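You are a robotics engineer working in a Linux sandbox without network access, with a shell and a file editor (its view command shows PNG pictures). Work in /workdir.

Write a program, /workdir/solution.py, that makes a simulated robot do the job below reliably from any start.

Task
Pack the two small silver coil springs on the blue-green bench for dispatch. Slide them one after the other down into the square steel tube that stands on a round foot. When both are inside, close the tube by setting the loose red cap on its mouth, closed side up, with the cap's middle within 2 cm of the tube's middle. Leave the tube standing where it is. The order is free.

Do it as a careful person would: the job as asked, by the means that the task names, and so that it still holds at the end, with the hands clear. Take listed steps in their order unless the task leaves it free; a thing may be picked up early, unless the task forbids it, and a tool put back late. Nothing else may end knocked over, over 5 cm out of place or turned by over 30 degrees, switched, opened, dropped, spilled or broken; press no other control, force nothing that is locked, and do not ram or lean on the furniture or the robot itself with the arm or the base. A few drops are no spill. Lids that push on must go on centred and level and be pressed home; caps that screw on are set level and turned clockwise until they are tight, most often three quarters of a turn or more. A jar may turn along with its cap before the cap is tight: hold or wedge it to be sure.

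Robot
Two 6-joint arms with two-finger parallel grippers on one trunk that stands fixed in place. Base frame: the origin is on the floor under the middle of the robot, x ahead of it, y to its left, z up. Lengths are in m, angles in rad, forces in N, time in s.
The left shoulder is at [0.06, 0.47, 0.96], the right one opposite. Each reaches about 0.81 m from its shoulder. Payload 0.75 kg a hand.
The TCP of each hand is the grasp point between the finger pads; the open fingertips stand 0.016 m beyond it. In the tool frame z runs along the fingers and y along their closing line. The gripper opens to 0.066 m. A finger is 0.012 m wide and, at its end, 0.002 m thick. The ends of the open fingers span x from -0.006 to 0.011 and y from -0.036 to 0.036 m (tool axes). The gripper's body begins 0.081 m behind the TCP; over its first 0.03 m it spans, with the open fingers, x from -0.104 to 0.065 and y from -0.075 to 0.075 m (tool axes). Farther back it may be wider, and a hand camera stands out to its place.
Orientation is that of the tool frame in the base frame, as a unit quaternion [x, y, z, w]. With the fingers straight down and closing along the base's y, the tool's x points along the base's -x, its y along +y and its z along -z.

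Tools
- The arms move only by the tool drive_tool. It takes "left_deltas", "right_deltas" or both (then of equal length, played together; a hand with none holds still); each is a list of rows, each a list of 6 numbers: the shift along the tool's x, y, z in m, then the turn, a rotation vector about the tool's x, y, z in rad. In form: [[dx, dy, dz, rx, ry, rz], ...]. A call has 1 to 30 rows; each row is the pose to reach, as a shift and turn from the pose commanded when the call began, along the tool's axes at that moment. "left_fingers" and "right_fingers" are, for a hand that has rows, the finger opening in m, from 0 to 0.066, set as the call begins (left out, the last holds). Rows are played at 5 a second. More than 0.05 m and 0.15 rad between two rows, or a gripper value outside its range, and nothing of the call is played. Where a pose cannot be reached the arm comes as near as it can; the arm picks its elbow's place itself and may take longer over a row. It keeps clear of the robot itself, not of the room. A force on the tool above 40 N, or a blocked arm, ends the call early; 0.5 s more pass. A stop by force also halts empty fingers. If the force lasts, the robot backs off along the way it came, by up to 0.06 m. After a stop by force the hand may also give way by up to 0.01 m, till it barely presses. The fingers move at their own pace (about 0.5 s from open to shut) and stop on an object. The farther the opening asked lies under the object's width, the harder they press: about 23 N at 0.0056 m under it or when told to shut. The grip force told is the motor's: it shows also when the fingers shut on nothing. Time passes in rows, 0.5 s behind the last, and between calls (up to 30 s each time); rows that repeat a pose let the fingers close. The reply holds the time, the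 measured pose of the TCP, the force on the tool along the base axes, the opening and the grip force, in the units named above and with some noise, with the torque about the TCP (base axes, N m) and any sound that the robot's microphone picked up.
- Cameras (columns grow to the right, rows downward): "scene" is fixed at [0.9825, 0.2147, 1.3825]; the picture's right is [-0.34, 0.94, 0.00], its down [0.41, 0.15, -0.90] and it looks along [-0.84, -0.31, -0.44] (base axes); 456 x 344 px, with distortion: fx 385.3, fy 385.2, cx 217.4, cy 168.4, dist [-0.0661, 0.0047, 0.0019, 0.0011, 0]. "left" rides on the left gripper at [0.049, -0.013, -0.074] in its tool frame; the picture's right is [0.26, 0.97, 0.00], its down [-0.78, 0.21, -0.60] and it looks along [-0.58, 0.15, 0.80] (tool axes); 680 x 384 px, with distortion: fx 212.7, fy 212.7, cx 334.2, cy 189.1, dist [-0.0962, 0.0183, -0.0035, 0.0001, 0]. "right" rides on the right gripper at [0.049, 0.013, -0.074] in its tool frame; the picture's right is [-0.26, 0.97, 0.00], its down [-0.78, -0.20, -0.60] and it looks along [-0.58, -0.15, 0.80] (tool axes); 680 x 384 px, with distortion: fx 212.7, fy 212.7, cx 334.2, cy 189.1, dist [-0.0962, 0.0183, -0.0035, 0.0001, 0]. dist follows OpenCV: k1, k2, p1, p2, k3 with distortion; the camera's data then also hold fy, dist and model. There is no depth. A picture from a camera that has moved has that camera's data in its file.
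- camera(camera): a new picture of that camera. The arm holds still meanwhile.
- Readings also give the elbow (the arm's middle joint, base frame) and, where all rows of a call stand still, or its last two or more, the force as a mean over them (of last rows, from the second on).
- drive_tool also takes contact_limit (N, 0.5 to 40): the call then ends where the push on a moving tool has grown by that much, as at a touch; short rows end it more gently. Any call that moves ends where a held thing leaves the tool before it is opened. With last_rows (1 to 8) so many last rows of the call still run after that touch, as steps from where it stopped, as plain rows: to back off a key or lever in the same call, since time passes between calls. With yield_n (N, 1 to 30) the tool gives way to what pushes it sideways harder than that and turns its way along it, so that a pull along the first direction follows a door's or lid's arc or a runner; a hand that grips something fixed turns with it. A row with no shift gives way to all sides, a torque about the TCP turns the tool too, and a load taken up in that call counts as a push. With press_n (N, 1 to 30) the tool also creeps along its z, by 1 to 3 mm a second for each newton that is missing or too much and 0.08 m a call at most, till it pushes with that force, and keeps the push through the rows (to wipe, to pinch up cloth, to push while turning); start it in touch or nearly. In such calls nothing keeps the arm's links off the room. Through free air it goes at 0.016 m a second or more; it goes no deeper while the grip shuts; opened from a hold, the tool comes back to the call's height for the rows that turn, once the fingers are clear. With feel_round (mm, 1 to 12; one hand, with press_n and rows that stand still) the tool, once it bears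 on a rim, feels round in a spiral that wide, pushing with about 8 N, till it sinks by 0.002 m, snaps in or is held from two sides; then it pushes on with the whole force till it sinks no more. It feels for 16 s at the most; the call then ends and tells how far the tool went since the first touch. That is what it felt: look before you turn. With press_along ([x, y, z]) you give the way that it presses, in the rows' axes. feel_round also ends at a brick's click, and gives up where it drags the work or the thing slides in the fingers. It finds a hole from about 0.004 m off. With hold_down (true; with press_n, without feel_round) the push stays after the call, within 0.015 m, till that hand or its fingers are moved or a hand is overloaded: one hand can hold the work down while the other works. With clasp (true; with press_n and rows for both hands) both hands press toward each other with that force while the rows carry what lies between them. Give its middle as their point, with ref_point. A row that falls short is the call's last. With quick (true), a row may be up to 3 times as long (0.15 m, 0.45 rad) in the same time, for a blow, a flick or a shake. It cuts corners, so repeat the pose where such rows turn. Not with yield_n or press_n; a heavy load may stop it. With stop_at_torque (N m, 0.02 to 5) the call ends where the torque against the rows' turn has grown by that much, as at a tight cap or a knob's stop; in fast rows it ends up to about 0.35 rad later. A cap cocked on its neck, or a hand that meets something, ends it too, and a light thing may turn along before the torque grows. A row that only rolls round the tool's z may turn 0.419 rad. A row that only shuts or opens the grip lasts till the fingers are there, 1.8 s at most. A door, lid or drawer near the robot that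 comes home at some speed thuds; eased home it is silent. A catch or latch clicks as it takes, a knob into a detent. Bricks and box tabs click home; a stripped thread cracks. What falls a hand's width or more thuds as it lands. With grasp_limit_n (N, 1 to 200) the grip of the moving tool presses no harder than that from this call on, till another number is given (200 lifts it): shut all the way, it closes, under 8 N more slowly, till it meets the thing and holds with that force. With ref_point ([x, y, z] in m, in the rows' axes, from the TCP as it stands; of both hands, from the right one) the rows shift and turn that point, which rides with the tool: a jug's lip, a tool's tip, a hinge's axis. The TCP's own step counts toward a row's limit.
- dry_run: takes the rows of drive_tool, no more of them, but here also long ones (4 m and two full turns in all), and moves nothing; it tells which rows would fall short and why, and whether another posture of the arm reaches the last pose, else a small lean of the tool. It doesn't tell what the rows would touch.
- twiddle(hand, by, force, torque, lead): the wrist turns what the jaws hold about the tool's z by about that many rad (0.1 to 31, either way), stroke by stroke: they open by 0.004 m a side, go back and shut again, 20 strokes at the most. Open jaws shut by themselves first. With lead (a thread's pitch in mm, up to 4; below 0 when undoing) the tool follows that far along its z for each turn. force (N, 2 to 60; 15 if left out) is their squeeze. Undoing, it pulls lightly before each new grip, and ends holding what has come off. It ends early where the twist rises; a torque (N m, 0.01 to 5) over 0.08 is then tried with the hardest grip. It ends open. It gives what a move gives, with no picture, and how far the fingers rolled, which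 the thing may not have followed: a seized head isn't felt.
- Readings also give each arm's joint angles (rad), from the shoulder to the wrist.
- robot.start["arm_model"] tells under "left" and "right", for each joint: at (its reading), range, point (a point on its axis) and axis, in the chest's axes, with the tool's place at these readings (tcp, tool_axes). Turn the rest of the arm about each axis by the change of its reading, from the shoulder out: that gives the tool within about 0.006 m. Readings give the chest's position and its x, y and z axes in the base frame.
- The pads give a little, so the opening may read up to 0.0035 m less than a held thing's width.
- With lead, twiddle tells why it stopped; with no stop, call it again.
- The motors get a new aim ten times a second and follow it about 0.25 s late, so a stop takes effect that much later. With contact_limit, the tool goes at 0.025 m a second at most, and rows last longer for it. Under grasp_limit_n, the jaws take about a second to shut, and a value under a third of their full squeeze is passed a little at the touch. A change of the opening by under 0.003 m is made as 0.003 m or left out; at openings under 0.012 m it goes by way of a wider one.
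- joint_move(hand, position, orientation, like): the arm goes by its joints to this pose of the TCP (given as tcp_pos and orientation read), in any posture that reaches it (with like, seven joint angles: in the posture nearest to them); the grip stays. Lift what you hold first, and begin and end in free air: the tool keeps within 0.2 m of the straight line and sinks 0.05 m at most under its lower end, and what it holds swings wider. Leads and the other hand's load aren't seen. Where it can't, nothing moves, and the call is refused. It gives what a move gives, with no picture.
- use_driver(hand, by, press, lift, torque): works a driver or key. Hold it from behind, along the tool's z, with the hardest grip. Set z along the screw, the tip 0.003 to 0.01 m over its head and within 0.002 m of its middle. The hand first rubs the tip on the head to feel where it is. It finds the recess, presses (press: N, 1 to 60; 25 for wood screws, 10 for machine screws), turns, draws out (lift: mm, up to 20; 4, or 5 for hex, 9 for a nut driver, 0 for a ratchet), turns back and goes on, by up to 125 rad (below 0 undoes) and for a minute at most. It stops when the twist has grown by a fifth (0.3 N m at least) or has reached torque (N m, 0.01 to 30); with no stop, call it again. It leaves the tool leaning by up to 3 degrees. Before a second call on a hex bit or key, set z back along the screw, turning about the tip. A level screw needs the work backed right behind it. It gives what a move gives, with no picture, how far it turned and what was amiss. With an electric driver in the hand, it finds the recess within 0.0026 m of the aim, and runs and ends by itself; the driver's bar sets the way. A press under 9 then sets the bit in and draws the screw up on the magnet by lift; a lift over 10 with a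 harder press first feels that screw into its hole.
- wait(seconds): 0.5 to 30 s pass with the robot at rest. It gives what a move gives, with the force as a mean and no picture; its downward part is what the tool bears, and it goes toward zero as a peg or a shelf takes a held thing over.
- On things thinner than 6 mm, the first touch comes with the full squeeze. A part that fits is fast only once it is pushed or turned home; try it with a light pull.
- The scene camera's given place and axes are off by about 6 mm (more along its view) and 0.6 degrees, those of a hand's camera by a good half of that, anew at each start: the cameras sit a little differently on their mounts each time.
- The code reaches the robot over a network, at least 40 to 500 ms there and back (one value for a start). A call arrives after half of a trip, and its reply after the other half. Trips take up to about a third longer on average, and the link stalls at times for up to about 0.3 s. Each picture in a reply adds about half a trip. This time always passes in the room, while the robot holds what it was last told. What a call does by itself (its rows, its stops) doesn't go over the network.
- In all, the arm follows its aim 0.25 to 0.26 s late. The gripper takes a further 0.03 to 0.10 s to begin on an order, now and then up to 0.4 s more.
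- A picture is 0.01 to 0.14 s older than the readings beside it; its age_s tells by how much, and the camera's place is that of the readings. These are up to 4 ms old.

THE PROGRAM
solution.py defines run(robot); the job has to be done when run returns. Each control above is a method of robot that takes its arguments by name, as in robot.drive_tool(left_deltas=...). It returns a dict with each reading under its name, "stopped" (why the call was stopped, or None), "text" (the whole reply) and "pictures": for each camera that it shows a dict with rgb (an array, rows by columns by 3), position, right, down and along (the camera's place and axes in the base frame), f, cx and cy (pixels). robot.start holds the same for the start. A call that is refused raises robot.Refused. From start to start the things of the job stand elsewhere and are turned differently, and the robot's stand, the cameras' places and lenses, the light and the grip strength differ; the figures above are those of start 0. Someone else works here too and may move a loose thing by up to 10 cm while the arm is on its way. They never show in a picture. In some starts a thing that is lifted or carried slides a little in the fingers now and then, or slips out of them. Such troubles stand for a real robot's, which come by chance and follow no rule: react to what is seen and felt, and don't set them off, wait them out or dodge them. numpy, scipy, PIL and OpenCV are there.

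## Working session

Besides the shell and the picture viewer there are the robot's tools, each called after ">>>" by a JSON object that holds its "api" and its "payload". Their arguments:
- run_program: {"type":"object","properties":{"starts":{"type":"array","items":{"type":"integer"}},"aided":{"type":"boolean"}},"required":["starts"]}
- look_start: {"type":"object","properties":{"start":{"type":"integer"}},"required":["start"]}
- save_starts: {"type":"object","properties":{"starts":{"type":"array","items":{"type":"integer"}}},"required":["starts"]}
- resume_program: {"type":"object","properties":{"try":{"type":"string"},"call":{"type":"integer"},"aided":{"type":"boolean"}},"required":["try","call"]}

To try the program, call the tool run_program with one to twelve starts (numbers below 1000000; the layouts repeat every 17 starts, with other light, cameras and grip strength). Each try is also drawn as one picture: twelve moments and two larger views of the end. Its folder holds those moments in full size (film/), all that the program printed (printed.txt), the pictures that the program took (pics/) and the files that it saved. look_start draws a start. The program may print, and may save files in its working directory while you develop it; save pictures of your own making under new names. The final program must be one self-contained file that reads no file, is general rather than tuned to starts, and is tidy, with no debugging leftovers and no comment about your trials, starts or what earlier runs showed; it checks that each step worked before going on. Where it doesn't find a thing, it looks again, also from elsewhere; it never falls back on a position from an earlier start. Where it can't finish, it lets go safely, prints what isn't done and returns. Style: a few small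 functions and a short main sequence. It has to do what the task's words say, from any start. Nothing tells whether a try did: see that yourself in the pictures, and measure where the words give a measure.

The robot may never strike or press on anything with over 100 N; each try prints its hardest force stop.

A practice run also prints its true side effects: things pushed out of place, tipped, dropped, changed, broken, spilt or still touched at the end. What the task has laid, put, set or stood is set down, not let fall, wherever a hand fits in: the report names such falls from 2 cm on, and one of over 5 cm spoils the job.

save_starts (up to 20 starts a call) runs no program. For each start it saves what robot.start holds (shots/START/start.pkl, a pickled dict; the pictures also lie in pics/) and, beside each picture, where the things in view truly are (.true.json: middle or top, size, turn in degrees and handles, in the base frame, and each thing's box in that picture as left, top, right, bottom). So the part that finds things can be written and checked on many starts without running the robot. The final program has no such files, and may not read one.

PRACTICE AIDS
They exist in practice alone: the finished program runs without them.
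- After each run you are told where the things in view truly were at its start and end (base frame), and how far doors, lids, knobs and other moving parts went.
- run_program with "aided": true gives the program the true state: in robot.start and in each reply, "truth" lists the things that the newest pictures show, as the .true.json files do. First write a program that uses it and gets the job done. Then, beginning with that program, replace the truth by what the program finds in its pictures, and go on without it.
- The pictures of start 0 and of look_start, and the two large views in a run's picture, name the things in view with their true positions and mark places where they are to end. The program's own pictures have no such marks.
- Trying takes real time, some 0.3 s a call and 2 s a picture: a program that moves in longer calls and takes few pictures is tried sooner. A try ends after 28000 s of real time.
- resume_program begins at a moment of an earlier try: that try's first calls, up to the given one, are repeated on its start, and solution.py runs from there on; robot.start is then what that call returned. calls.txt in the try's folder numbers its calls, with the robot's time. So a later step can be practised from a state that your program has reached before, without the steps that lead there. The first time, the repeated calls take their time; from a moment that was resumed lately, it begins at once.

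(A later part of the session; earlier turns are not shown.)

>>> {"api": "run_program", "payload": {"starts": [0,1,2,4,5,7], "aided": true}}

```text
start 0: the program ran to its end; ended at 185 s after 122 calls; force stops 0; side effects: none; picture: runs/009_start0/film.png
truly, at the start (base frame, m): medium coil spring middle [0.465, 0.117, 0.87], turned -85.0 degrees; rod pot middle [0.365, -0.013, 0.91], turned -165.0 degrees; medium coil spring middle [0.545, -0.079, 0.87], turned 84.0 degrees; lid middle [0.48, 0.04, 0.861], turned 0.0 degrees; empty small spool middle [0.505, 0.23, 0.9], turned -134.0 degrees
truly, at the end (base frame, m): rod pot middle [0.365, -0.012, 0.91], turned -165.0 degrees; lid middle [0.367, -0.013, 0.981], turned -19.0 degrees; hand winder supply pin middle [0.47, 0.505, 0.963], turned to 0.0 degrees (shut 0.0, open 360.0); empty small spool middle [0.505, 0.23, 0.9], turned -134.0 degrees; hand winder reset button middle [0.6, 0.405, 0.91], slid to -0.0 (shut 0.0, open 0.004); empty small spool middle [0.62, 0.23, 0.9], turned -167.0 degrees
truly, parts that move: hand winder supply pin turns from 0 (shut) to 360 (open) degrees: 0 at the start, 0 to 0 on the way, 0 at the end; hand winder reset button slides from 0 (shut) to 4 (open) mm: -0 at the start, -0 to -0 on the way, -0 at the end; hand winder crank handle turns from 0 (shut) to 360 (open) degrees: 0 at the start, 0 to 0 on the way, 0 at the end; setter bench shims drawer slides from 0 (shut) to 392 (open) mm: 0 at the start, 0 to 0 on the way, 0 at the end
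122 Done.

start 1: the program ran to its end; ended at 255 s after 192 calls; force stops 0; side effects: none; picture: runs/009_start1/film.png
truly, at the start (base frame, m): medium coil spring middle [0.502, 0.092, 0.87], turned -168.0 degrees; rod pot middle [0.429, 0.0, 0.91], turned 79.0 degrees; medium coil spring middle [0.543, -0.038, 0.87], turned -153.0 degrees; lid middle [0.53, 0.04, 0.861], turned 0.0 degrees; empty small spool middle [0.555, 0.23, 0.9], turned -134.0 degrees
truly, at the end (base frame, m): rod pot middle [0.427, 0.003, 0.91], turned 74.0 degrees; lid middle [0.427, 0.0, 0.981], turned -9.0 degrees; small wire spool middle [0.52, 0.505, 1.027], turned 102.0 degrees; hand winder supply pin middle [0.52, 0.505, 0.963], turned to 0.0 degrees (shut 0.0, open 360.0); empty small spool middle [0.555, 0.23, 0.9], turned -134.0 degrees
truly, parts that move: hand winder supply pin turns from 0 (shut) to 360 (open) degrees: 0 at the start, 0 to 0 on the way, 0 at the end; hand winder reset button slides from 0 (shut) to 4 (open) mm: -0 at the start, -0 to -0 on the way, -0 at the end; hand winder crank handle turns from 0 (shut) to 360 (open) degrees: 0 at the start, 0 to 0 on the way, 0 at the end
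84 Trying again: the spring has met the rim
88 Trying again: the spring is not where it was expected
90 Trying again: the spring is not where it was expected
92 Trying again: the spring is not where it was expected
94 Trying again: the spring is not where it was expected
96 Trying again: the spring is not where it was expected
98 Looking again: the spring is not where it was expected
192 Done.

start 2: the program ran to its end; ended at 159 s after 118 calls; force stops 0; side effects: none; picture: runs/009_start2/film.png
truly, at the start (base frame, m): medium coil spring middle [0.33, 0.166, 0.87], turned 71.0 degrees; rod pot middle [0.393, -0.02, 0.91], turned -41.0 degrees; medium coil spring middle [0.607, 0.014, 0.87], turned 153.0 degrees; lid middle [0.43, 0.09, 0.861], turned 0.0 degrees; empty small spool middle [0.455, 0.28, 0.9], turned -134.0 degrees; empty small spool middle [0.57, 0.28, 0.9], turned -167.0 degrees; small wire spool middle [0.42, 0.555, 1.027], turned 102.0 degrees; hand winder supply pin middle [0.42, 0.555, 0.963], turned to 0.0 degrees (shut 0.0, open 360.0)
truly, at the end (base frame, m): rod pot middle [0.392, -0.021, 0.91], turned -42.0 degrees; lid middle [0.39, -0.021, 0.981], turned -19.0 degrees; small wire spool middle [0.42, 0.555, 1.027], turned 102.0 degrees; empty small spool middle [0.455, 0.28, 0.9], turned -134.0 degrees; hand winder supply pin middle [0.42, 0.555, 0.963], turned to 0.0 degrees (shut 0.0, open 360.0); hand winder reset button middle [0.55, 0.455, 0.91], slid to -0.0 (shut 0.0, open 0.004); empty small spool middle [0.57, 0.28, 0.9], turned -167.0 degrees
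truly, parts that move: hand winder supply pin turns from 0 (shut) to 360 (open) degrees: 0 at the start, 0 to 0 on the way, 0 at the end; hand winder reset button slides from 0 (shut) to 4 (open) mm: -0 at the start, -0 to -0 on the way, -0 at the end; hand winder crank handle turns from 0 (shut) to 360 (open) degrees: 0 at the start, 0 to 0 on the way, 0 at the end; setter bench shims drawer slides from 0 (shut) to 392 (open) mm: 0 at the start, 0 to 0 on the way, 0 at the end
118 Done.

start 4: the program ran to its end; ended at 142 s after 93 calls; force stops 0; side effects: none; picture: runs/009_start4/film.png
truly, at the start (base frame, m): medium coil spring middle [0.469, 0.071, 0.87], turned -156.0 degrees; rod pot middle [0.47, -0.104, 0.91], turned -114.0 degrees; medium coil spring middle [0.563, -0.051, 0.87], turned 101.0 degrees; lid middle [0.48, -0.01, 0.861], turned 0.0 degrees; empty small spool middle [0.505, 0.18, 0.9], turned -134.0 degrees; small wire spool middle [0.47, 0.455, 1.027], turned 102.0 degrees; empty small spool middle [0.62, 0.18, 0.9], turned -167.0 degrees
truly, at the end (base frame, m): medium coil spring middle [0.47, -0.106, 0.884], turned -178.0 degrees; rod pot middle [0.47, -0.104, 0.91], turned -114.0 degrees; medium coil spring middle [0.563, -0.051, 0.87], turned 101.0 degrees; lid middle [0.48, -0.01, 0.861], turned 0.0 degrees; small wire spool middle [0.47, 0.455, 1.027], turned 102.0 degrees; hand winder supply pin middle [0.47, 0.455, 0.963], turned to 0.0 degrees (shut 0.0, open 360.0); empty small spool middle [0.505, 0.18, 0.9], turned -134.0 degrees; hand winder reset button middle [0.6, 0.355, 0.91], slid to -0.0 (shut 0.0, open 0.004)
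truly, parts that move: hand winder supply pin turns from 0 (shut) to 360 (open) degrees: 0 at the start, 0 to 0 on the way, 0 at the end; hand winder reset button slides from 0 (shut) to 4 (open) mm: -0 at the start, -0 to -0 on the way, -0 at the end; hand winder crank handle turns from 0 (shut) to 360 (open) degrees: 0 at the start, 0 to 0 on the way, 0 at the end; hand winder take-up pin turns from 0 (shut) to 360 (open) degrees: 0 at the start, 0 to 0 on the way, 0 at the end; setter bench shims drawer slides from 0 (shut) to 392 (open) mm: 0 at the start, 0 to 0 on the way, 0 at the end
59 Looking again: there is no room to take the spring
66 Looking again: the tube was not found
93 Looking again: there is no room to take the spring
93 Not done: spring, cap

start 5: the program ran to its end; ended at 213 s after 137 calls; force stops 0; side effects: none; picture: runs/009_start5/film.png
truly, at the start (base frame, m): medium coil spring middle [0.435, 0.048, 0.87], turned -178.0 degrees; rod pot middle [0.438, -0.057, 0.91], turned -111.0 degrees; medium coil spring middle [0.665, -0.108, 0.87], turned -35.0 degrees; lid middle [0.53, -0.01, 0.861], turned 0.0 degrees; empty small spool middle [0.555, 0.18, 0.9], turned -134.0 degrees
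truly, at the end (base frame, m): rod pot middle [0.438, -0.057, 0.91], turned -111.0 degrees; lid middle [0.438, -0.056, 0.981], turned -11.0 degrees; small wire spool middle [0.52, 0.455, 1.027], turned 102.0 degrees; hand winder supply pin middle [0.52, 0.455, 0.963], turned to 0.0 degrees (shut 0.0, open 360.0); empty small spool middle [0.555, 0.18, 0.9], turned -134.0 degrees
truly, parts that move: hand winder supply pin turns from 0 (shut) to 360 (open) degrees: 0 at the start, 0 to 0 on the way, 0 at the end; hand winder reset button slides from 0 (shut) to 4 (open) mm: -0 at the start, -0 to -0 on the way, -0 at the end; hand winder crank handle turns from 0 (shut) to 360 (open) degrees: 0 at the start, 0 to 0 on the way, 0 at the end; setter bench shims drawer slides from 0 (shut) to 392 (open) mm: 0 at the start, 0 to 0 on the way, 0 at the end
55 Trying again: the spring has met the rim
137 Done.

start 7: the program ran to its end; ended at 213 s after 147 calls; force stops 1, the hardest at 40 N; side effects: none; picture: runs/009_start7/film.png
truly, at the start (base frame, m): medium coil spring middle [0.504, 0.144, 0.87], turned -109.0 degrees; rod pot middle [0.436, -0.024, 0.91], turned -13.0 degrees; medium coil spring middle [0.609, 0.012, 0.87], turned -114.0 degrees; lid middle [0.53, 0.09, 0.861], turned 0.0 degrees; empty small spool middle [0.555, 0.28, 0.9], turned -134.0 degrees
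truly, at the end (base frame, m): rod pot middle [0.44, -0.02, 0.91], turned -11.0 degrees; lid middle [0.438, -0.019, 0.981], turned -5.0 degrees; empty small spool middle [0.555, 0.28, 0.9], turned -134.0 degrees
truly, parts that move: hand winder supply pin turns from 0 (shut) to 360 (open) degrees: 0 at the start, 0 to 0 on the way, 0 at the end; hand winder crank handle turns from 0 (shut) to 360 (open) degrees: 0 at the start, 0 to 0 on the way, 0 at the end; setter bench shims drawer slides from 0 (shut) to 392 (open) mm: 0 at the start, 0 to 0 on the way, 0 at the end
69 Trying again: the left arm stopped in row 3 (left hand): the force on the tool passed its limit at 40 N (the readings are fr
82 Trying again: the spring has met the rim
94 Trying again: the spring has met the rim
147 Done.
```

```bash
cd /workdir; cat dev/main.py
```

```text
"""Slide two coil springs into the square tube and close it with the red cap.

The hands work tilted with their cameras on top, looking straight down past the fingertips.
Things are measured by fitting their outlines in those pictures, relative to the hand.
"""
from collections import namedtuple
from contextlib import suppress
from itertools import product
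from types import SimpleNamespace

import cv2
import numpy as np
from scipy import ndimage
from scipy.spatial.transform import Rotation as Rot

UP = np.array([0.0, 0.0, 1.0])
BENCH, MOUTH, TRANSIT, CLUTTER_TOP = 0.85, 0.97, 1.04, 0.955
OPEN = 0.066
Kind = namedtuple("Kind", "name radius height grip_depth squeeze sink tolerance")
SPRING = Kind("spring", 0.0137, 0.040, 0.006, 20, 0.015, 0.0007)
CAP = Kind("cap", 0.0193, 0.022, -0.002, 12, 0.003, 0.0015)
Thing = namedtuple("Thing", "kind top axis")

CELL = 0.002
GRID = np.stack(np.meshgrid(np.arange(0.15, 0.85, CELL), np.arange(-0.35, 0.40, CELL), indexing="ij"), -1)
LOOKOUTS = {"left": [(0.25, 0.14, 1.15), (0.30, 0.0, 1.14), (0.42, 0.12, 1.12)],
            "right": [(0.25, -0.14, 1.15), (0.32, 0.02, 1.13), (0.45, -0.06, 1.11)]}

UPPER_ARM, FOREARM, HAND, KINK = 0.3059, 0.30, 0.1997, np.arctan2(0.06, 0.3)
EASY_STRETCH, FULL_STRETCH = 0.575, 0.592  # shoulder to wrist; a straighter arm feels false forces
SLACK = np.array([0.0035, 0.018, 0.008, 0.004, 0.005, 0.004])  # dead band of each joint's friction
SAG = np.array([0.0, -0.022, -0.006, 0.002, -0.002, 0.002])
HAND_SPHERES = np.array(  # x, y, z and radius, tool axes
    [(0.002, y, 0.010, 0.007) for y in (-0.036, 0.036)] + [(0.004, y, -0.02, 0.014) for y in (-0.042, 0.042)]
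    + [(x, y, -0.06, 0.018) for x in (-0.012, 0.015) for y in (-0.05, 0.05)]
    + [(x, y, -0.097, 0.02) for x in (-0.012, 0.012) for y in (-0.06, -0.03, 0, 0.03, 0.06)]
    + [(-0.094, y, -0.111, 0.02) for y in (-0.008, 0.008)]
    + [(-0.055, 0, -0.12, 0.025), (0, 0, -0.14, 0.04), (0, 0, -0.2, 0.045)])
FINGERTIP = np.array([(0.0158, 0.0417, -0.012), (0.0083, 0.035, 0.016), (0.0083, 0.033, 0.016),
                      (-0.0016, 0.033, 0.016), (-0.0048, 0.033, -0.012)])


class Trouble(Exception):
    """A step did not go as planned."""


def unit(v):
    return v / np.linalg.norm(v, axis=-1, keepdims=True)


def level(v):
    return v * [1, 1, 0]


def at_height(p, z):
    return np.array([p[0], p[1], z])


def uprighting(axis):
    """The smallest turn that makes the axis vertical."""
    return Rot.from_rotvec(np.cross(axis, UP) / np.sinc(np.arccos(min(axis[2], 1.0)) / np.pi))


def line(start, end, step, turn_step):
    """Evenly spaced poses from one pose to another."""
    way, turn = end[0] - start[0], (end[1] * start[1].inv()).as_rotvec()
    n = int(max(np.linalg.norm(way) / step, np.linalg.norm(turn) / turn_step)) + 1
    return [(start[0] + way * k / n, Rot.from_rotvec(turn * k / n) * start[1]) for k in range(1, n + 1)]


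def camera_axes(picture):
    return Rot.from_matrix(np.transpose([picture[key] for key in ("right", "down", "along")]))


# ---------------------------------------------------------------- motion

class Arm:
    """One arm. Its pose is the reading, corrected by wrist offsets and a shift that pictures tell."""

    def __init__(self, robot, side):
        self.robot, self.side, self.sign = robot, side, 1 if side == "left" else -1
        self.shoulder = np.array([0.06, 0.47 * self.sign, 0.96])
        self.offset, self.shift, self.sag = np.zeros(6), np.zeros(3), SAG.copy()
        self.aim, self.parked, self.taken_at = None, False, None
        self.read(robot.start)
        picture, to_tool = robot.start["pictures"][side], self.rot.inv()
        self.mount, self.lens = to_tool.apply(picture["position"] - self.pos), to_tool * camera_axes(picture)
        self.mount_error, self.backdrop = np.zeros(3), 0

    def read(self, reply):
        pos, rot = np.array(reply[self.side + "_tcp_pos"]), Rot.from_quat(reply[self.side + "_orientation"])
        self.q, self.gap = self.joints(pos + self.shift, rot) + self.offset, reply[self.side + "_finger_gap"]
        self.pos, self.rot = self.pose(self.q)
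        if reply["stopped"]:
            self.aim = pos, rot
            raise Trouble(f"the {self.side} arm {reply['stopped']}")

    def correct(self, turn=Rot.identity(), shift=0.0):
        """Take the hand to be truly turned and shifted by this much."""
        pos, rot = self.pos + shift, turn * self.rot
        q = self.joints(self.pos + rot.apply(HAND * UP) - self.rot.apply(HAND * UP), rot)
        self.offset, self.shift = self.offset + q - self.q, self.shift + pos - self.pose(q)[0]
        self.q, self.pos, self.rot = q, pos, rot

    def pose(self, q):
        upper, fore = Rot.from_euler("ZY", [[q[0], q[1] + KINK], [q[0], q[1] + q[2]]])
        rot = fore * Rot.from_euler("ZYZ", q[3:])
        links = upper.apply(UPPER_ARM * UP) + fore.apply(FOREARM * UP) + rot.apply(HAND * UP)
        return self.shoulder + self.shift + links, rot

    def command(self, q):
        """The pose that the robot reads at these joint angles."""
        pos, rot = self.pose(q - self.offset)
        return pos - self.shift, rot

    def wrist(self, pos, rot):
        return pos - rot.apply(HAND * UP) - self.shoulder - self.shift

    def joints(self, pos, rot):
        w = self.wrist(pos, rot)
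        d = min(np.linalg.norm(w), UPPER_ARM + FOREARM - 1e-4)
        heading, lean = np.arctan2(w[1], w[0]), np.arctan2(np.hypot(w[0], w[1]), w[2])
        a = np.arccos((UPPER_ARM**2 + d * d - FOREARM**2) / (2 * UPPER_ARM * d))
        b = np.arccos((FOREARM**2 + d * d - UPPER_ARM**2) / (2 * FOREARM * d))
        hand = Rot.from_euler("ZY", [heading, lean + b]).inv() * rot
        return np.r_[heading, lean - a - KINK, a + b + KINK, hand.as_euler("ZYZ")]

    def facing(self, pos, swing, pitch):
        """Fingers pitched forward from straight down and swung out of the arm's plane, camera on top."""
        d = pos - self.shoulder
        return Rot.from_euler("ZYZ", [np.arctan2(d[1], d[0]) + swing, np.pi - pitch, np.pi])

    def stretch(self, pos, rot):
        return np.linalg.norm(self.wrist(pos, rot))

    def reaches(self, pos, rot):
        if self.stretch(pos, rot) > FULL_STRETCH:
            return False
        q = self.joints(pos, rot) - self.offset
        return abs(q[3]) < 1.3 and 0.25 < q[4] < 2.1 and abs(q[5]) < 2.9

    def within_reach(self, pos, rot):
        """The place, drawn back toward the shoulder as far as needed."""
        w = self.wrist(pos, rot)
        return pos - unit(level(w)) * max(np.hypot(w[0], w[1]) - np.sqrt(EASY_STRETCH**2 - w[2]**2), 0)

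    def swing_to(self, pos, rot):
        """Go by the joints, through free air."""
        q = self.joints(self.within_reach(pos, rot), rot)
        self.aim, self.parked = self.command(q), False
        like = np.insert((q - self.offset) * [-self.sign, 1, 1, -self.sign, 1, -self.sign], 2, 0)
        self.read(self.robot.joint_move(hand=self.side, position=self.aim[0].tolist(),
                                        orientation=self.aim[1].as_quat().tolist(), like=like.tolist()))

    def play(self, poses, **options):
        """Command these poses, cut into rows and calls of the allowed length."""
        rows = []
        for start, end in zip([self.aim] + poses, poses):
            rows += line(start, end, 0.045, 0.13)
        for first in range(0, len(rows), 30):
            part, to_tool = rows[first:first + 30], self.aim[1].inv()
            options[self.side + "_deltas"] = [
                np.r_[to_tool.apply(pos - self.aim[0]), (to_tool * rot).as_rotvec()].tolist() for pos, rot in part]
            self.aim = part[-1]
            self.read(self.robot.drive_tool(**options))

    def follow(self, path, learn=True):
        """Follow joint angles, aiming past each joint's friction, and relax at the end."""
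        q, way, aims = self.q, np.zeros(6), []
        for step in path:
            way, q = np.where(np.abs(step - q) > SLACK / 8, np.sign(step - q), way), step
            aims.append(q + self.sag + way * SLACK)
        self.play([self.command(a) for a in aims + [aims[-1], q + self.sag]])
        if learn:
            self.sag += 0.5 * np.clip(q - self.q, -SLACK, SLACK) * (way != 0)

    def move(self, pos, rot=None, step=0.025):
        """Go in a straight line."""
        end = pos, self.rot if rot is None else rot
        self.follow([self.joints(*pose) for pose in line((self.pos, self.rot), end, step, 0.08)])

    def nudge(self, way, point=np.zeros(3)):
        """Shift a point in the hand a little, by the shoulder and two wrist joints; the others stay stuck."""
        joints, change = [1, 3, 4], np.zeros(6)
        here, *beside = (pos + rot.apply(point) for pos, rot in map(self.pose, [self.q, *(self.q + 1e-4 * np.eye(6)[joints])]))
        change[joints] = np.linalg.solve((beside - here).T / 1e-4, way)
        change[1] *= abs(change[1]) > 0.005
        self.follow([self.q + change])

    def sink(self, depth):
        """Go down softly by the shoulder alone, which is a plumb way at the tube's height."""
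        turn = np.eye(6)[1] * depth / np.linalg.norm(level(self.pos - self.shoulder))
        self.follow([self.q + turn * k / 5 for k in range(1, 6)], learn=False)

    def grip(self, gap, squeeze=20):
        self.play([self.aim] * 2, grasp_limit_n=squeeze, **{self.side + "_fingers": gap})

    def rise(self, height=TRANSIT):
        if self.pos[2] < height - 0.04:
            self.move(self.pos + 0.03 * UP, step=0.012)
        if self.pos[2] < height - 0.01:
            self.move(self.within_reach(at_height(self.pos, height), self.rot))

    def park(self):
        if not self.parked:
            pos = np.array([0.26, 0.34 * self.sign, 1.17])
            self.swing_to(pos, self.facing(pos, 0.4 * (np.sign(self.q[5]) or 1), 0.6))
        self.parked = True

    def look(self):
        view = View(self, self.robot.camera(camera=self.side)["pictures"][self.side])
        if self.gap > OPEN - 0.001:
            self.backdrop = np.maximum(self.backdrop, view.teal)
        return view


# ---------------------------------------------------------------- vision

class View:
    """A hand camera's picture as colour layers."""

    def __init__(self, arm, picture):
        self.arm, self.picture = arm, picture
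        rot = camera_axes(picture) * arm.lens.inv()
        self.read_joints = arm.joints(picture["position"] - rot.apply(arm.mount) + arm.shift, rot)
        r, g, b = cv2.split(cv2.GaussianBlur(picture["rgb"].astype(np.float32), (0, 0), 0.6))
        teal = np.clip(np.minimum(g, b) - r, 0, None)
        self.teal = teal / max(np.percentile(teal, 98), 20)
        self.red = np.clip(r - g - 2 * np.abs(b - g), 0, None) / 100
        self.light = np.sqrt((r + g + b) / 765)

    def without_hand(self, held=None):
        """Blank out the fingers and what they hold."""
        arm = self.arm
        tips = self.pixels(arm.pos + arm.rot.apply([(0.009, s * arm.gap / 2, 0.016) for s in (-1, 1)]))
        hidden = [tip + np.array([(-8, -8), (900, -8), (900, 900), (-8, 900)]) * [s, 1] for tip, s in zip(tips, (-1, 1))]
        if held:
            thing = in_room(arm, held)
            hidden.append(silhouette(self, thing.top[None], bottom(thing)[None], held.kind.radius + 0.0015)[0])
        for polygon in hidden:
            for layer in (self.teal, self.red, self.light):
                cv2.fillConvexPoly(layer, polygon.astype(np.int32), np.nan)
        return self

    def pixels(self, points):
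        arm, picture = self.arm, self.picture
        pos, rot = arm.pose(self.read_joints + arm.offset)
        seen = (points - pos - rot.apply(arm.mount + arm.mount_error)) @ (rot * arm.lens).as_matrix()
        x, y = (np.clip(seen[..., i] / np.maximum(seen[..., 2], 1e-3), -3, 3) for i in (0, 1))
        k1, k2, p1, p2, k3 = picture["dist"]
        r = x * x + y * y
        gain = 1 + r * (k1 + r * (k2 + r * k3))
        return np.stack([(x * gain + 2 * p1 * x * y + p2 * (r + 2 * x * x)) * picture["f"] + picture["cx"],
                         (y * gain + p1 * (r + 2 * y * y) + 2 * p2 * x * y) * picture["fy"] + picture["cy"]], -1)

    def from_above(self, layer, height):
        """The layer as a map over GRID, for things at this height."""
        return sample(layer, self.pixels(np.dstack([GRID, np.full(GRID.shape[:2], height)])))


def sample(layer, pixels):
    flat = pixels.astype(np.float32).reshape(len(pixels), -1, 2)
    return cv2.remap(layer, flat, None, cv2.INTER_LINEAR, borderValue=np.nan).reshape(pixels.shape[:-1])


def ring(centre, axis, radius, corners=24, phase=0.0):
    a = unit(np.cross(axis, [0.0, 1.0, 0.0123]))
    t = (np.arange(corners) * 2 * np.pi / corners + np.reshape(phase, (-1, 1)))[..., None]
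    return centre[:, None] + radius * (np.cos(t) * a[..., None, :] + np.sin(t) * np.cross(axis, a)[..., None, :])


def silhouette(view, top, bottom, radius):
    axis, t = unit(top - bottom), np.arange(32) * np.pi / 16
    pixels = view.pixels(np.concatenate([ring(top, axis, radius), ring(bottom, axis, radius)], 1))
    return np.take_along_axis(pixels, (pixels @ [np.cos(t), np.sin(t)]).argmax(1)[..., None], 1)


def contrast(layer, polygons, reach, cuts=2, scale=0.5):
    """How much higher the layer is just outside each polygon than just inside it, from -1 to 1."""
    side = np.roll(polygons, -1, 1) - polygons
    length = np.linalg.norm(side, axis=2) + 1e-9
    out = side[..., ::-1] * [1, -1] / length[..., None]
    out *= reach * np.sign((out * (polygons - polygons.mean(1, keepdims=True))).sum((1, 2)))[:, None, None]
    edge = polygons[:, :, None] + side[:, :, None] * ((np.arange(cuts) + 0.5) / cuts)[:, None]
    step = np.nan_to_num(sample(layer, edge + out[:, :, None]) - sample(layer, edge - out[:, :, None]))
    return (np.tanh(step / scale).mean(2) * length).sum(1) / length.sum(1)


def search(score, guesses, spread):
    """The best parameters near the guesses and their score, by ever narrower sampling."""
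    rng, found = np.random.default_rng(0), []
    for i, mean in enumerate(guesses):
        cov = np.diag(np.square(spread))
        for reach in np.maximum(np.geomspace(6 if i % 2 else 3, 0.4, 18), 1.0):
            x = np.vstack([mean, rng.multivariate_normal(mean, cov, 250)])
            best = x[np.argsort(-score(x, reach))[:25]]
            cov, mean = 0.35 * cov + 0.65 * (best - mean).T @ (best - mean) / len(best), best.mean(0)
        found.append((mean, score(mean[None], 1.5)[0]))
    return max(found, key=lambda f: f[1])


def leaning(x):
    return unit(np.c_[x, np.ones(len(x))])


def thing_score(view, kind, top, axis, reach):
    if kind is CAP:
        return -contrast(view.red, silhouette(view, top, top - kind.height * axis, kind.radius), reach, scale=0.7)
    rings = (0.0025, kind.radius, 1.0), (0.0025, 0.0103, -0.4), (0.0375, kind.radius, 0.3), (0.0375, 0.0103, -0.7)
    return sum(weight * contrast(view.teal, view.pixels(ring(top - depth * axis, axis, radius)), reach, 1)
< truncated lines 312-330 >
...ube's mouth and the tube's axis."""
    spread = np.array([doubt, doubt, min(doubt, 0.007), 0.3, lean_doubt, lean_doubt])

    def score(x, reach):
        axis = leaning(x[:, 4:])
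        inner, outer = (view.pixels(ring(x[:, :3], axis, half * 2**0.5, 4, x[:, 3])) for half in (0.016, 0.020))
        foot = view.pixels(ring(x[:, :3] - 0.118 * axis, axis, 0.0445))
        return (contrast(view.light, inner, reach, 10, 0.4) + 0.3 * contrast(view.teal, outer, reach, 10)
                + 0.5 * contrast(view.teal, foot, reach)
                - 0.005 * np.square((x - np.r_[mouth, 0, 0, 0]) / spread)[:, [2, 4, 5]].sum(1))
    x, fit = search(score, [np.r_[mouth, yaw, 0, 0] for yaw in np.arange(6) * np.pi / 12], spread)
    if fit < least:
        raise Trouble("the tube's open mouth is not where it was expected")
    return x[:3], leaning(x[None, 4:])[0]


def mouth_is_clear(view, mouth):
    """Nothing shines in the mouth."""
    inside = [sample(view.light, view.pixels(ring(mouth[None], UP, r, 48))) for r in np.arange(2, 14) / 1000]
    return np.percentile(inside, 93) < 0.85 * np.median(view.light[view.teal > 0.6])


def measure_fingertips(arm, view):
    """Correct the camera's place on the hand from where it sees the open fingertips."""
    def score(x, reach):
        tips = (arm.pos + (FINGERTIP * [1, s, 1] + arm.mount_error - x[:, None]) @ arm.rot.as_matrix().T for s in (-1, 1))
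        return sum(contrast(arm.backdrop, view.pixels(t), reach, 8) for t in tips) - 0.004 * np.square(x / 0.004).sum(1)
    error = search(score, [np.zeros(3)] * 4, [0.004] * 3)[0]
    arm.correct(shift=arm.rot.apply(arm.mount_error - error))
    arm.mount_error = error


def spots(views, layer, height, inner, outer, scale):
    """A map of how much each place looks like a round spot that is lower in the layer than its surround."""
    maps = []
    for view in views:
        flat = cv2.GaussianBlur(view.from_above(layer(view), height), (5, 5), 1.2)
        steps = [np.subtract(*(np.roll(flat, np.round(r / CELL * np.array([np.cos(t), np.sin(t)])).astype(int), (0, 1))
                               for r in (outer, inner))) for t in np.arange(16) * np.pi / 8]
        maps.append(ndimage.maximum_filter(np.tanh(np.nan_to_num(steps) / scale).mean(0), 7))
    return cv2.GaussianBlur(np.sort(maps, 0)[-2:].mean(0), (0, 0), 2)


def peaks(scores, least):
    cells = np.argwhere((scores == ndimage.maximum_filter(scores, 21)) & (scores > least))
    return [GRID[i, j] for i, j in sorted(cells, key=lambda c: -scores[tuple(c)])]


def distance_to(point):
    return np.linalg.norm(GRID - point[:2], axis=2)


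def find_tube(views):
    """The middle of the tube's mouth: a dark spot over a round foot that fits the tube's outlines."""
    foot = spots(views, lambda v: v.teal, BENCH + 0.008, 0.037, 0.053, 0.4)
    mouth = spots(views, lambda v: v.light, MOUTH, 0.009, 0.020, 0.2)
    for place, view in product(peaks(ndimage.maximum_filter(foot, 9) + mouth, 0.45)[:5], views):
        with suppress(Trouble):
            return measure_tube(view, at_height(place, MOUTH), 0.012, 0.05, least=0.75)[0]
    raise Trouble("the tube was not found")


def find_things(views, mouth):
    """What is on the bench."""
    bare, clutter = map_bench(views, mouth)
    red = spots(views, lambda v: -v.red, BENCH + 0.015, 0.008, 0.034, 0.5) * (clutter > 0)
    small = spots(views, lambda v: v.teal + np.minimum(2 * v.red, 0.8), BENCH + 0.02, 0.008, 0.029, 0.4)
    small *= (clutter > 0.005) & (distance_to(mouth) > 0.05)
    return SimpleNamespace(mouth=mouth, bare=bare, clutter=clutter,
                           caps=[Thing(CAP, at_height(p, BENCH + CAP.height), UP) for p in peaks(red, 0.45)[:1]],
                           springs=[Thing(SPRING, at_height(p, BENCH + SPRING.height), UP) for p in peaks(small, 0.5)])


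def depth_in(mask):
    return ndimage.distance_transform_edt(mask) * CELL


def map_bench(views, mouth):
    """Maps of how far each place is from the end of the bare bench and from tall clutter."""
    second, best = np.sort([np.nan_to_num(v.from_above(v.teal, BENCH)) for v in views], 0)[-2:]
    wide = np.uint8(depth_in(best > 0.5) > 0.02)
    bench = depth_in(cv2.fillConvexPoly(wide, cv2.convexHull(cv2.findNonZero(wide)), 1) == 0) < 0.02
    bare = bench & ((best > 0.65) | (second > 0.4))
    covered = bench & ~bare & (distance_to(mouth) > 0.05)
    return depth_in(bare), depth_in(depth_in(covered) < 0.026) - 0.030


# ---------------------------------------------------------------- the job

def ahead(rot):
    return unit(level(rot.apply(UP)))


def in_hand(arm, thing):
    to_tool = arm.rot.inv()
    return Thing(thing.kind, to_tool.apply(thing.top - arm.pos), to_tool.apply(thing.axis))


def in_room(arm, held):
    return Thing(held.kind, arm.pos + arm.rot.apply(held.top), arm.rot.apply(held.axis))


def bottom(thing):
    return thing.top - thing.kind.height * thing.axis


def hand_to_see(arm, rot, offset, target, height):
    """Where the hand, at this height, sees the target in line with a point at this offset from itself."""
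    eye = rot.apply(arm.mount + arm.mount_error)
    ray = offset - eye
    return at_height(target - eye + ray * (height + eye[2] - target[2]) / ray[2], height)


def sight_tube(arm, mouth, rot, held=None):
    """Measure the mouth from two stands on the way to it, and by it how the hand is truly tilted and turned."""
    edge = rot.apply(held.top) + held.kind.radius * ahead(rot) if held else np.zeros(3)
    hang = -rot.apply(bottom(held))[2] if held else 0.04

    def stand(beyond, height):
        return hand_to_see(arm, rot, edge, mouth - beyond * ahead(rot), mouth[2] + hang + height)
    arm.move(stand(0.06, 0.025), rot)
    mouth, axis = measure_tube(arm.look().without_hand(held), mouth, 0.010, 0.03)
    first, first_sight = arm.pos, uprighting(axis).apply(mouth - arm.pos)
    arm.correct(uprighting(axis))
    mouth = first + first_sight
    arm.move(stand(0.012, 0.011), rot, 0.015)
    sight = measure_tube(arm.look().without_hand(held), mouth, 0.003, 0.005)[0] - arm.pos
    went, shown = level(arm.pos - first), level(first_sight - sight)
    if np.linalg.norm(went - shown) > 0.008:
        raise Trouble("two looks at the tube disagree")
    turn = Rot.from_rotvec(UP * np.arctan2(np.cross(shown, went)[2], shown @ went))
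    arm.correct(turn)
    return arm.pos + turn.apply(sight)


def survey(arms, attempt):
    """Look over the bench with both hands, from other places at each attempt."""
    views, mouth = [], None
    aside = 0.04 * min(attempt, 1) * np.array([np.cos(2.4 * attempt), np.sin(2.4 * attempt), 0])
    for arm in arms:
        arm.park()
    for arm in arms:
        for i, pos in enumerate(LOOKOUTS[arm.side] + aside):
            rot = arm.facing(pos, 0.4, 0.63)
            (arm.move if i else arm.swing_to)(arm.within_reach(pos, rot), rot)
            views.append(arm.look().without_hand())
        guess = find_tube(views) if mouth is None else mouth
        found = sight_tube(arm, guess, arm.facing(guess, 0.4, 0.63))
        mouth = at_height(found, MOUTH) if mouth is None else mouth
        arm.correct(shift=mouth - found)
        arm.move(arm.within_reach(mouth + 0.12 * UP, arm.rot))
        views.append(arm.look().without_hand())
        arm.park()
    return find_things(views, mouth)


def clearance(scene, pos, rot, others):
    """The gap between each part of the open hand and what stands around it."""
    centres = pos + rot.apply(HAND_SPHERES[:, :3])
    posts = [(scene.mouth, 0.028), (at_height(scene.mouth, BENCH + 0.01), 0.045)] + [(t.top, t.kind.radius) for t in others]
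    sides = [np.linalg.norm(level(centres - top), axis=1) - radius for top, radius in posts]
    sides.append(ndimage.map_coordinates(scene.clutter, (centres[:, :2] - GRID[0, 0]).T / CELL, order=1, mode="nearest"))
    above = centres[:, 2] - np.array([top[2] for top, _ in posts] + [CLUTTER_TOP])[:, None]
    gaps = np.hypot(np.maximum(sides, 0), np.maximum(above, 0)).min(0)
    return np.minimum(gaps, np.where(HAND_SPHERES[:, 2] < 0, centres[:, 2] - BENCH, 1)) - HAND_SPHERES[:, 3]


def grasp_point(thing, rot):
    return thing.top - thing.kind.grip_depth * thing.axis - 0.003 * ahead(rot)


def plan_grasp(arms, scene, thing):
    """The arm and the orientations, at the thing and at the tube, that leave the hand most room."""
    others, plans = [t for t in scene.springs + scene.caps if t is not thing], []
    swings = np.radians([s * a for s in (-1, 1) for a in (15, 22, 30, 40, 50, 60, 70)])
    for arm, pitch, swing in product(arms, np.radians(np.arange(20, 52, 3)), swings):
        rot, at_tube = arm.facing(thing.top, swing, pitch), arm.facing(scene.mouth, 0.4 * np.sign(swing), pitch)
        pos, over = grasp_point(thing, rot), scene.mouth + 0.045 * UP
        if not (arm.reaches(pos, rot) and arm.reaches(over, at_tube)):
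            continue
        way = [pos, pos + 0.03 * UP] + [arm.within_reach(pos + h * UP, rot) for h in (0.07, 0.1, 0.13)]
        gaps = np.min([clearance(scene, p, rot, others) for p in way], 0).clip(max=0.03)
        strain = max(arm.stretch(pos, rot), arm.stretch(over, at_tube), 0.56) - 0.56
        worth = gaps.min() + 0.3 * gaps.mean() - 0.4 * strain - 0.03 * abs(pitch - 0.63) - 0.003 * abs(swing)
        if gaps.min() > 0.002:
            plans.append((worth, arm, rot, at_tube))
    if not plans:
        raise Trouble(f"there is no room to take the {thing.kind.name}")
    return max(plans, key=lambda plan: plan[0])[1:]


def holds(arm, kind):
    return abs(arm.gap - 2 * kind.radius + 0.001) < 0.006


def pick(arm, thing, rot):
    """Take the thing by its upper end; gives its pose in the hand."""
    arm.swing_to(at_height(thing.top, TRANSIT + 0.04), rot)
    arm.move(arm.within_reach(at_height(thing.top, TRANSIT - 0.02), rot), rot)
    view, expected = arm.look(), thing.top
    measure_fingertips(arm, view)
    thing = measure(view, thing, 0.012)
    if np.linalg.norm(level(thing.top - expected)) > 0.025:
        raise Trouble(f"the {thing.kind.name} has been moved")
    arm.move(arm.within_reach(grasp_point(thing, rot) + 0.07 * UP, rot), rot)
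    thing = measure(arm.look(), thing, 0.005)
    for height in (0.03, 0.0):
        arm.move(grasp_point(thing, rot) + height * UP, rot, 0.012)
        thing = measure(arm.look(), thing._replace(axis=UP), 0.003)
    for _ in range(3):
        if np.linalg.norm(grasp_point(thing, rot) - arm.pos) > 0.002:
            arm.nudge(grasp_point(thing, rot) - arm.pos)
    arm.taken_at = arm.pos, arm.rot
    arm.grip(0.0, thing.kind.squeeze)
    if not holds(arm, thing.kind):
        raise Trouble(f"the {thing.kind.name} is not between the fingers")
    return in_hand(arm, thing._replace(axis=UP))


def measure_held(arm, scene, held, rot):
    """Measure the held thing against bare bench near the tube."""
    worth = np.minimum(scene.bare, 0.06) - 0.15 * distance_to(scene.mouth)
    spot = at_height(GRID[np.unravel_index(worth.argmax(), worth.shape)], BENCH)
    arm.move(arm.within_reach(hand_to_see(arm, rot, rot.apply(held.top), spot, TRANSIT), rot), rot)
    return in_hand(arm, measure(arm.look(), in_room(arm, held), 0.004, 0.08))


def lower(arm, scene, held, rot, aside):
    """Bring the held thing's lower end to the mouth and let it down; gives the mouth."""
    if held.kind is SPRING:
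        rot = uprighting(rot.apply(held.axis)) * rot
    rot = Rot.from_rotvec(0.02 * unit(np.cross(scene.mouth - arm.shoulder, UP))) * rot  # sinking turns it back
    mouth = sight_tube(arm, scene.mouth, rot, held)
    hover = mouth + aside + 0.009 * UP
    arm.move(arm.pos + hover - bottom(in_room(arm, held)), step=0.012)
    for _ in range(12):
        miss = hover - bottom(in_room(arm, held))
        if np.linalg.norm(level(miss)) < held.kind.tolerance and abs(miss[2]) < 0.004:
            break
        arm.nudge(miss, bottom(held))
    arm.look()
    arm.sink(bottom(in_room(arm, held))[2] - mouth[2] + held.kind.sink)
    arm.look()
    if bottom(in_room(arm, held))[2] > mouth[2] - held.kind.sink + 0.008:
        raise Trouble(f"the {held.kind.name} has met the rim")
    return mouth


def release(arm, kind):
    arm.grip(2 * kind.radius + 0.016)
    arm.taken_at = None
    arm.move(arm.pos + 0.04 * UP, step=0.012)
    arm.grip(OPEN)


def check_placed(arm, kind, mouth):
    view = arm.look()
    if kind is SPRING and not mouth_is_clear(view, measure_tube(view, mouth, 0.003, 0.04)[0]):
        raise Trouble("the spring has not gone down the tube")
    if kind is CAP:
        cap = measure(view, Thing(CAP, mouth + CAP.height * UP, UP), 0.004)
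        if np.linalg.norm(bottom(cap) - mouth) > 0.012:
            raise Trouble("the cap is not on the middle of the mouth")


def put_in_place(arms, scene, thing):
    """Take a spring into the tube or the cap onto it."""
    arm, at_thing, at_tube = plan_grasp(arms, scene, thing)
    for other in arms:
        if other is not arm:
            other.park()
    held = pick(arm, thing, at_thing)
    for attempt in range(7):
        aside = 0.0013 * (attempt > 1) * np.array([np.cos(2.4 * attempt), np.sin(2.4 * attempt), 0])
        try:
            arm.rise()
            held = measure_held(arm, scene, held, at_tube)
            mouth = lower(arm, scene, held, at_tube, aside)
            break
        except Trouble as trouble:
            if attempt == 6 or not holds(arm, held.kind):
                raise
            print("Trying again:", trouble)
    release(arm, held.kind)
    check_placed(arm, held.kind, mouth)
    arm.rise(TRANSIT + 0.04)


def let_go(arm):
    """Set back what the hand still holds, open it and lift it clear."""
    if arm.taken_at and arm.gap > 0.015:
        pos, rot = arm.taken_at
        if np.linalg.norm(level(pos - arm.pos)) > 0.01:
            arm.rise()
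            arm.move(arm.within_reach(at_height(pos, TRANSIT), rot), rot)
        arm.move(pos + 0.03 * UP * (arm.pos[2] > pos[2] + 0.03), rot)
        arm.move(pos, rot, 0.008)
    arm.taken_at = None
    if arm.gap < OPEN - 0.002:
        arm.grip(OPEN)
    arm.rise(TRANSIT + 0.04)


def run(robot):
    arms = [Arm(robot, "right"), Arm(robot, "left")]
    to_do = [SPRING, SPRING, CAP]
    for attempt in range(3):
        try:
            scene = survey(arms, attempt)
            scene.springs = sorted(scene.springs[:to_do.count(SPRING)], key=lambda spring: -spring.top[0])
            while to_do:
                found = scene.springs if to_do[0] is SPRING else scene.caps
                if not found:
                    raise Trouble(f"no {to_do[0].name} was found")
                put_in_place(arms, scene, found.pop())
                to_do.pop(0)
            break
        except Trouble as trouble:
            print("Looking again:", trouble)
            for arm in arms:
                let_go(arm)
    for arm in arms:
        arm.park()
    print("Not done: " + ", ".join(kind.name for kind in to_do) if to_do else "Done.")
```

```bash
cd /workdir; cat dev/foot.py dev/mk.sh dev/ed.py dev/sm.py dev/rp.py; ls runs | tail -30
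```

```text
# ======== dev only
import pickle, sys, traceback
np.set_printoptions(precision=1, suppress=True, linewidth=200)
LOG=[]; STATE={}
def note(*a):
    LOG.append(('note',' '.join(map(str,a))))
class Proxy:
    def __init__(s,r): s.r=r; s.start=r.start; s.Refused=r.Refused
    def __getattr__(s,n):
        def call(**kw):
            rep=getattr(s.r,n)(**kw); STATE['n']=STATE.get('n',0)+1
            if rep.get('truth'): STATE['truth']=rep['truth']
            if n!='camera': LOG.append(('call',n,kw,{k:v for k,v in rep.items() if k not in('pictures','truth')}))
            return rep
        return call
def true(name): return [t for t in STATE.get('truth',[]) if name in t['name'] and 'size' in t]
_look=Arm.look
def look(arm):
    v=_look(arm); f=sys._getframe(1); tag=f.f_code.co_name
    LOG.append(('view',tag,arm.side,v.picture,dict(gap=arm.gap,shift=arm.shift.copy(),offset=arm.offset.copy(),mount_error=arm.mount_error.copy(),q=arm.q.copy()),STATE.get('truth'),STATE['n']))
    if tag in('lower','check_placed') and true('pot'):
        m=np.array(true('pot')[0]['centre'])+0.06*UP
        for t in true('spring')+true('lid'):
            d=(np.array(t['centre'])-m)*1000
            if np.hypot(*d[:2])<30 and (d[2]>-20 or tag!='lower'): note('   TRUE',tag,t['name'][-6:],d,'tilt',t.get('tilt'))
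    return v
Arm.look=look
_search=search
def search(*a,**k):
    x,s=_search(*a,**k); f=sys._getframe(1)
    note('  fit',STATE['n'],f.f_back.f_code.co_name,f.f_code.co_name,'%.2f'%s,x[:3]*1000,np.degrees(x[3:])); return x,s
import builtins
def print(*a): note('PRINT',STATE.get('n'),*a); builtins.print(STATE.get('n'),*[str(x)[:110] for x in a])
_run=run
def run(robot):
    LOG.append(('start',{k:v for k,v in robot.start.items()}))
    try: _run(Proxy(robot))
    except Exception as e: note(traceback.format_exc()); print('FAIL',STATE['n'],repr(e))
    pickle.dump(LOG,open('log.pkl','wb'))

_ft=find_things
def find_things(views,mouth):
    s=_ft(views,mouth); LOG.append(('scene',STATE['n'],mouth,[t.top for t in s.springs],[t.top for t in s.caps])); return s
_fu=find_tube
def find_tube(views):
    r=_fu(views); note('tubes',np.array(r)*1000); return r
_pg=plan_grasp
def plan_grasp(arms,scene,thing):
    a,r,t=_pg(arms,scene,thing); p=grasp_point(thing,r)
    note('plan',thing.kind.name,a.side,'pitch %.0f q5 %.2f stretch %.3f gap %.0f'%(np.degrees(np.arccos(-r.apply(UP)[2])),a.joints(p,r)[5],a.stretch(p,r),1000*clearance(scene,p,r,[x for x in scene.springs+scene.caps if x is not thing]).min())); return a,r,t
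cd /workdir; cat dev/main.py dev/foot.py $1 > solution.py; python3 -c "import solution"
import re
def sub(old,new,path='/workdir/dev/main.py'):
    s=open(path).read(); assert s.count(old)==1,(s.count(old),old); open(path,'w').write(s.replace(old,new))
def fn(name,new,path='/workdir/dev/main.py'):
    """replace a top-level def/class"""
    s=open(path).read(); m=re.search(r'^(def|class) '+name+r'\b.*?(?=^\S|\Z)',s,re.S|re.M); assert m,name
    new=new.strip('\n'); open(path,'w').write((s[:m.start()]+(new+'\n\n\n' if new else '')+s[m.end():]).rstrip('\n')+'\n')
import sys,pickle,glob,re
for r in sys.argv[2:]:
  for d in sorted(glob.glob(f'/workdir/runs/{r}'),key=lambda d:(d.split('_start')[0],int(d.split('start')[-1]))):
    print('==',d.split('/')[-1])
    for e in pickle.load(open(d+'/log.pkl','rb')):
        if e[0]=='note' and re.search(sys.argv[1],e[1]): print(re.sub(r' +',' ',e[1])[-300:])
import sys,pickle,time,glob; sys.path[:0]=['/workdir/dev']
import main; from main import *; from mont import montage,lab
np.set_printoptions(precision=1,suppress=True,linewidth=200)
def load(run):
    log=pickle.load(open(f'/workdir/runs/{run}/log.pkl','rb')); rb=SimpleNamespace(start=log[0][1]); V=[]
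    for e in log:
        if e[0]=='view':
            a=Arm(rb,e[2]); s=e[4]; a.gap=s['gap']; a.shift=s['shift']; a.offset=s['offset']; a.mount_error=s['mount_error']; a.q=s['q']; a.pos,a.rot=a.pose(a.q)
            v=View(a,e[3]); v.tag=e[1]; v.truth=e[5]; v.n=e[6]; V.append(v)
    return V,log
def true(truth,n): return [np.array(t['centre']) for t in truth if n in t['name'] and 'size' in t]
def crop(v,centre=(334,170),half=70,scale=2,polys=(),text=None):
    c=np.round(centre); im=cv2.getRectSubPix(np.ascontiguousarray(v.picture['rgb'][:,:,::-1]),(2*half+1,2*half+1),tuple(map(float,c)))
    im=cv2.resize(im,None,fx=scale,fy=scale,interpolation=cv2.INTER_CUBIC)
    for p in polys:
        q=(((p.reshape(-1,2)-c+half+0.5)*scale-0.5)*16).astype(np.int32)
        if len(q)<8: cv2.polylines(im,[q],True,(0,255,0),1,cv2.LINE_AA,4)
        else:
            for k in q: cv2.circle(im,tuple(map(int,k)),10,(0,255,255),-1,cv2.LINE_AA,4)
    return lab(im,text if text is not None else f'{v.n} {v.tag}')
def notes(run,key=''):
    for e in pickle.load(open(f'/workdir/runs/{run}/log.pkl','rb')):
        if e[0]=='note' and key in e[1]: print(e[1])
def survey_views(run):
    V,log=load(run); S=[]
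    for v in V:
        if v.tag=='pick': break
        if v.tag=='survey': S.append(v.without_hand())
    last={v.arm.side:v.arm for v in S}
    for v in S: v.arm=last[v.arm.side]
    d=[eval(e[1][7:].replace('[ ','[').replace('  ',' ').replace('  ',' ').replace('[ ','[').replace(' ',',').replace(',]',']')) for e in log if e[0]=='note' and e[1].startswith('offset')][0]
    T=log[0][1]['truth']; d=np.array(d)/1000
    return S,true(T,'pot')[0]+0.06*UP+d,[p+d for p in true(T,'spring')],true(T,'lid')[0]+d
def cell(p): return tuple(int(x) for x in ((p[:2]-GRID[0,0])/CELL)[::-1])
002_start0
003_start13
003_start3
003_start7
004_start0
004_start10
004_start13
004_start14
004_start3
004_start6
005_start5
006_start5
006_start9
007_start0
007_start3
008_start0
008_start1
008_start2
008_start3
008_start4
008_start5
008_start6
008_start7
009_start0
009_start1
009_start2
009_start4
009_start5
009_start7
```

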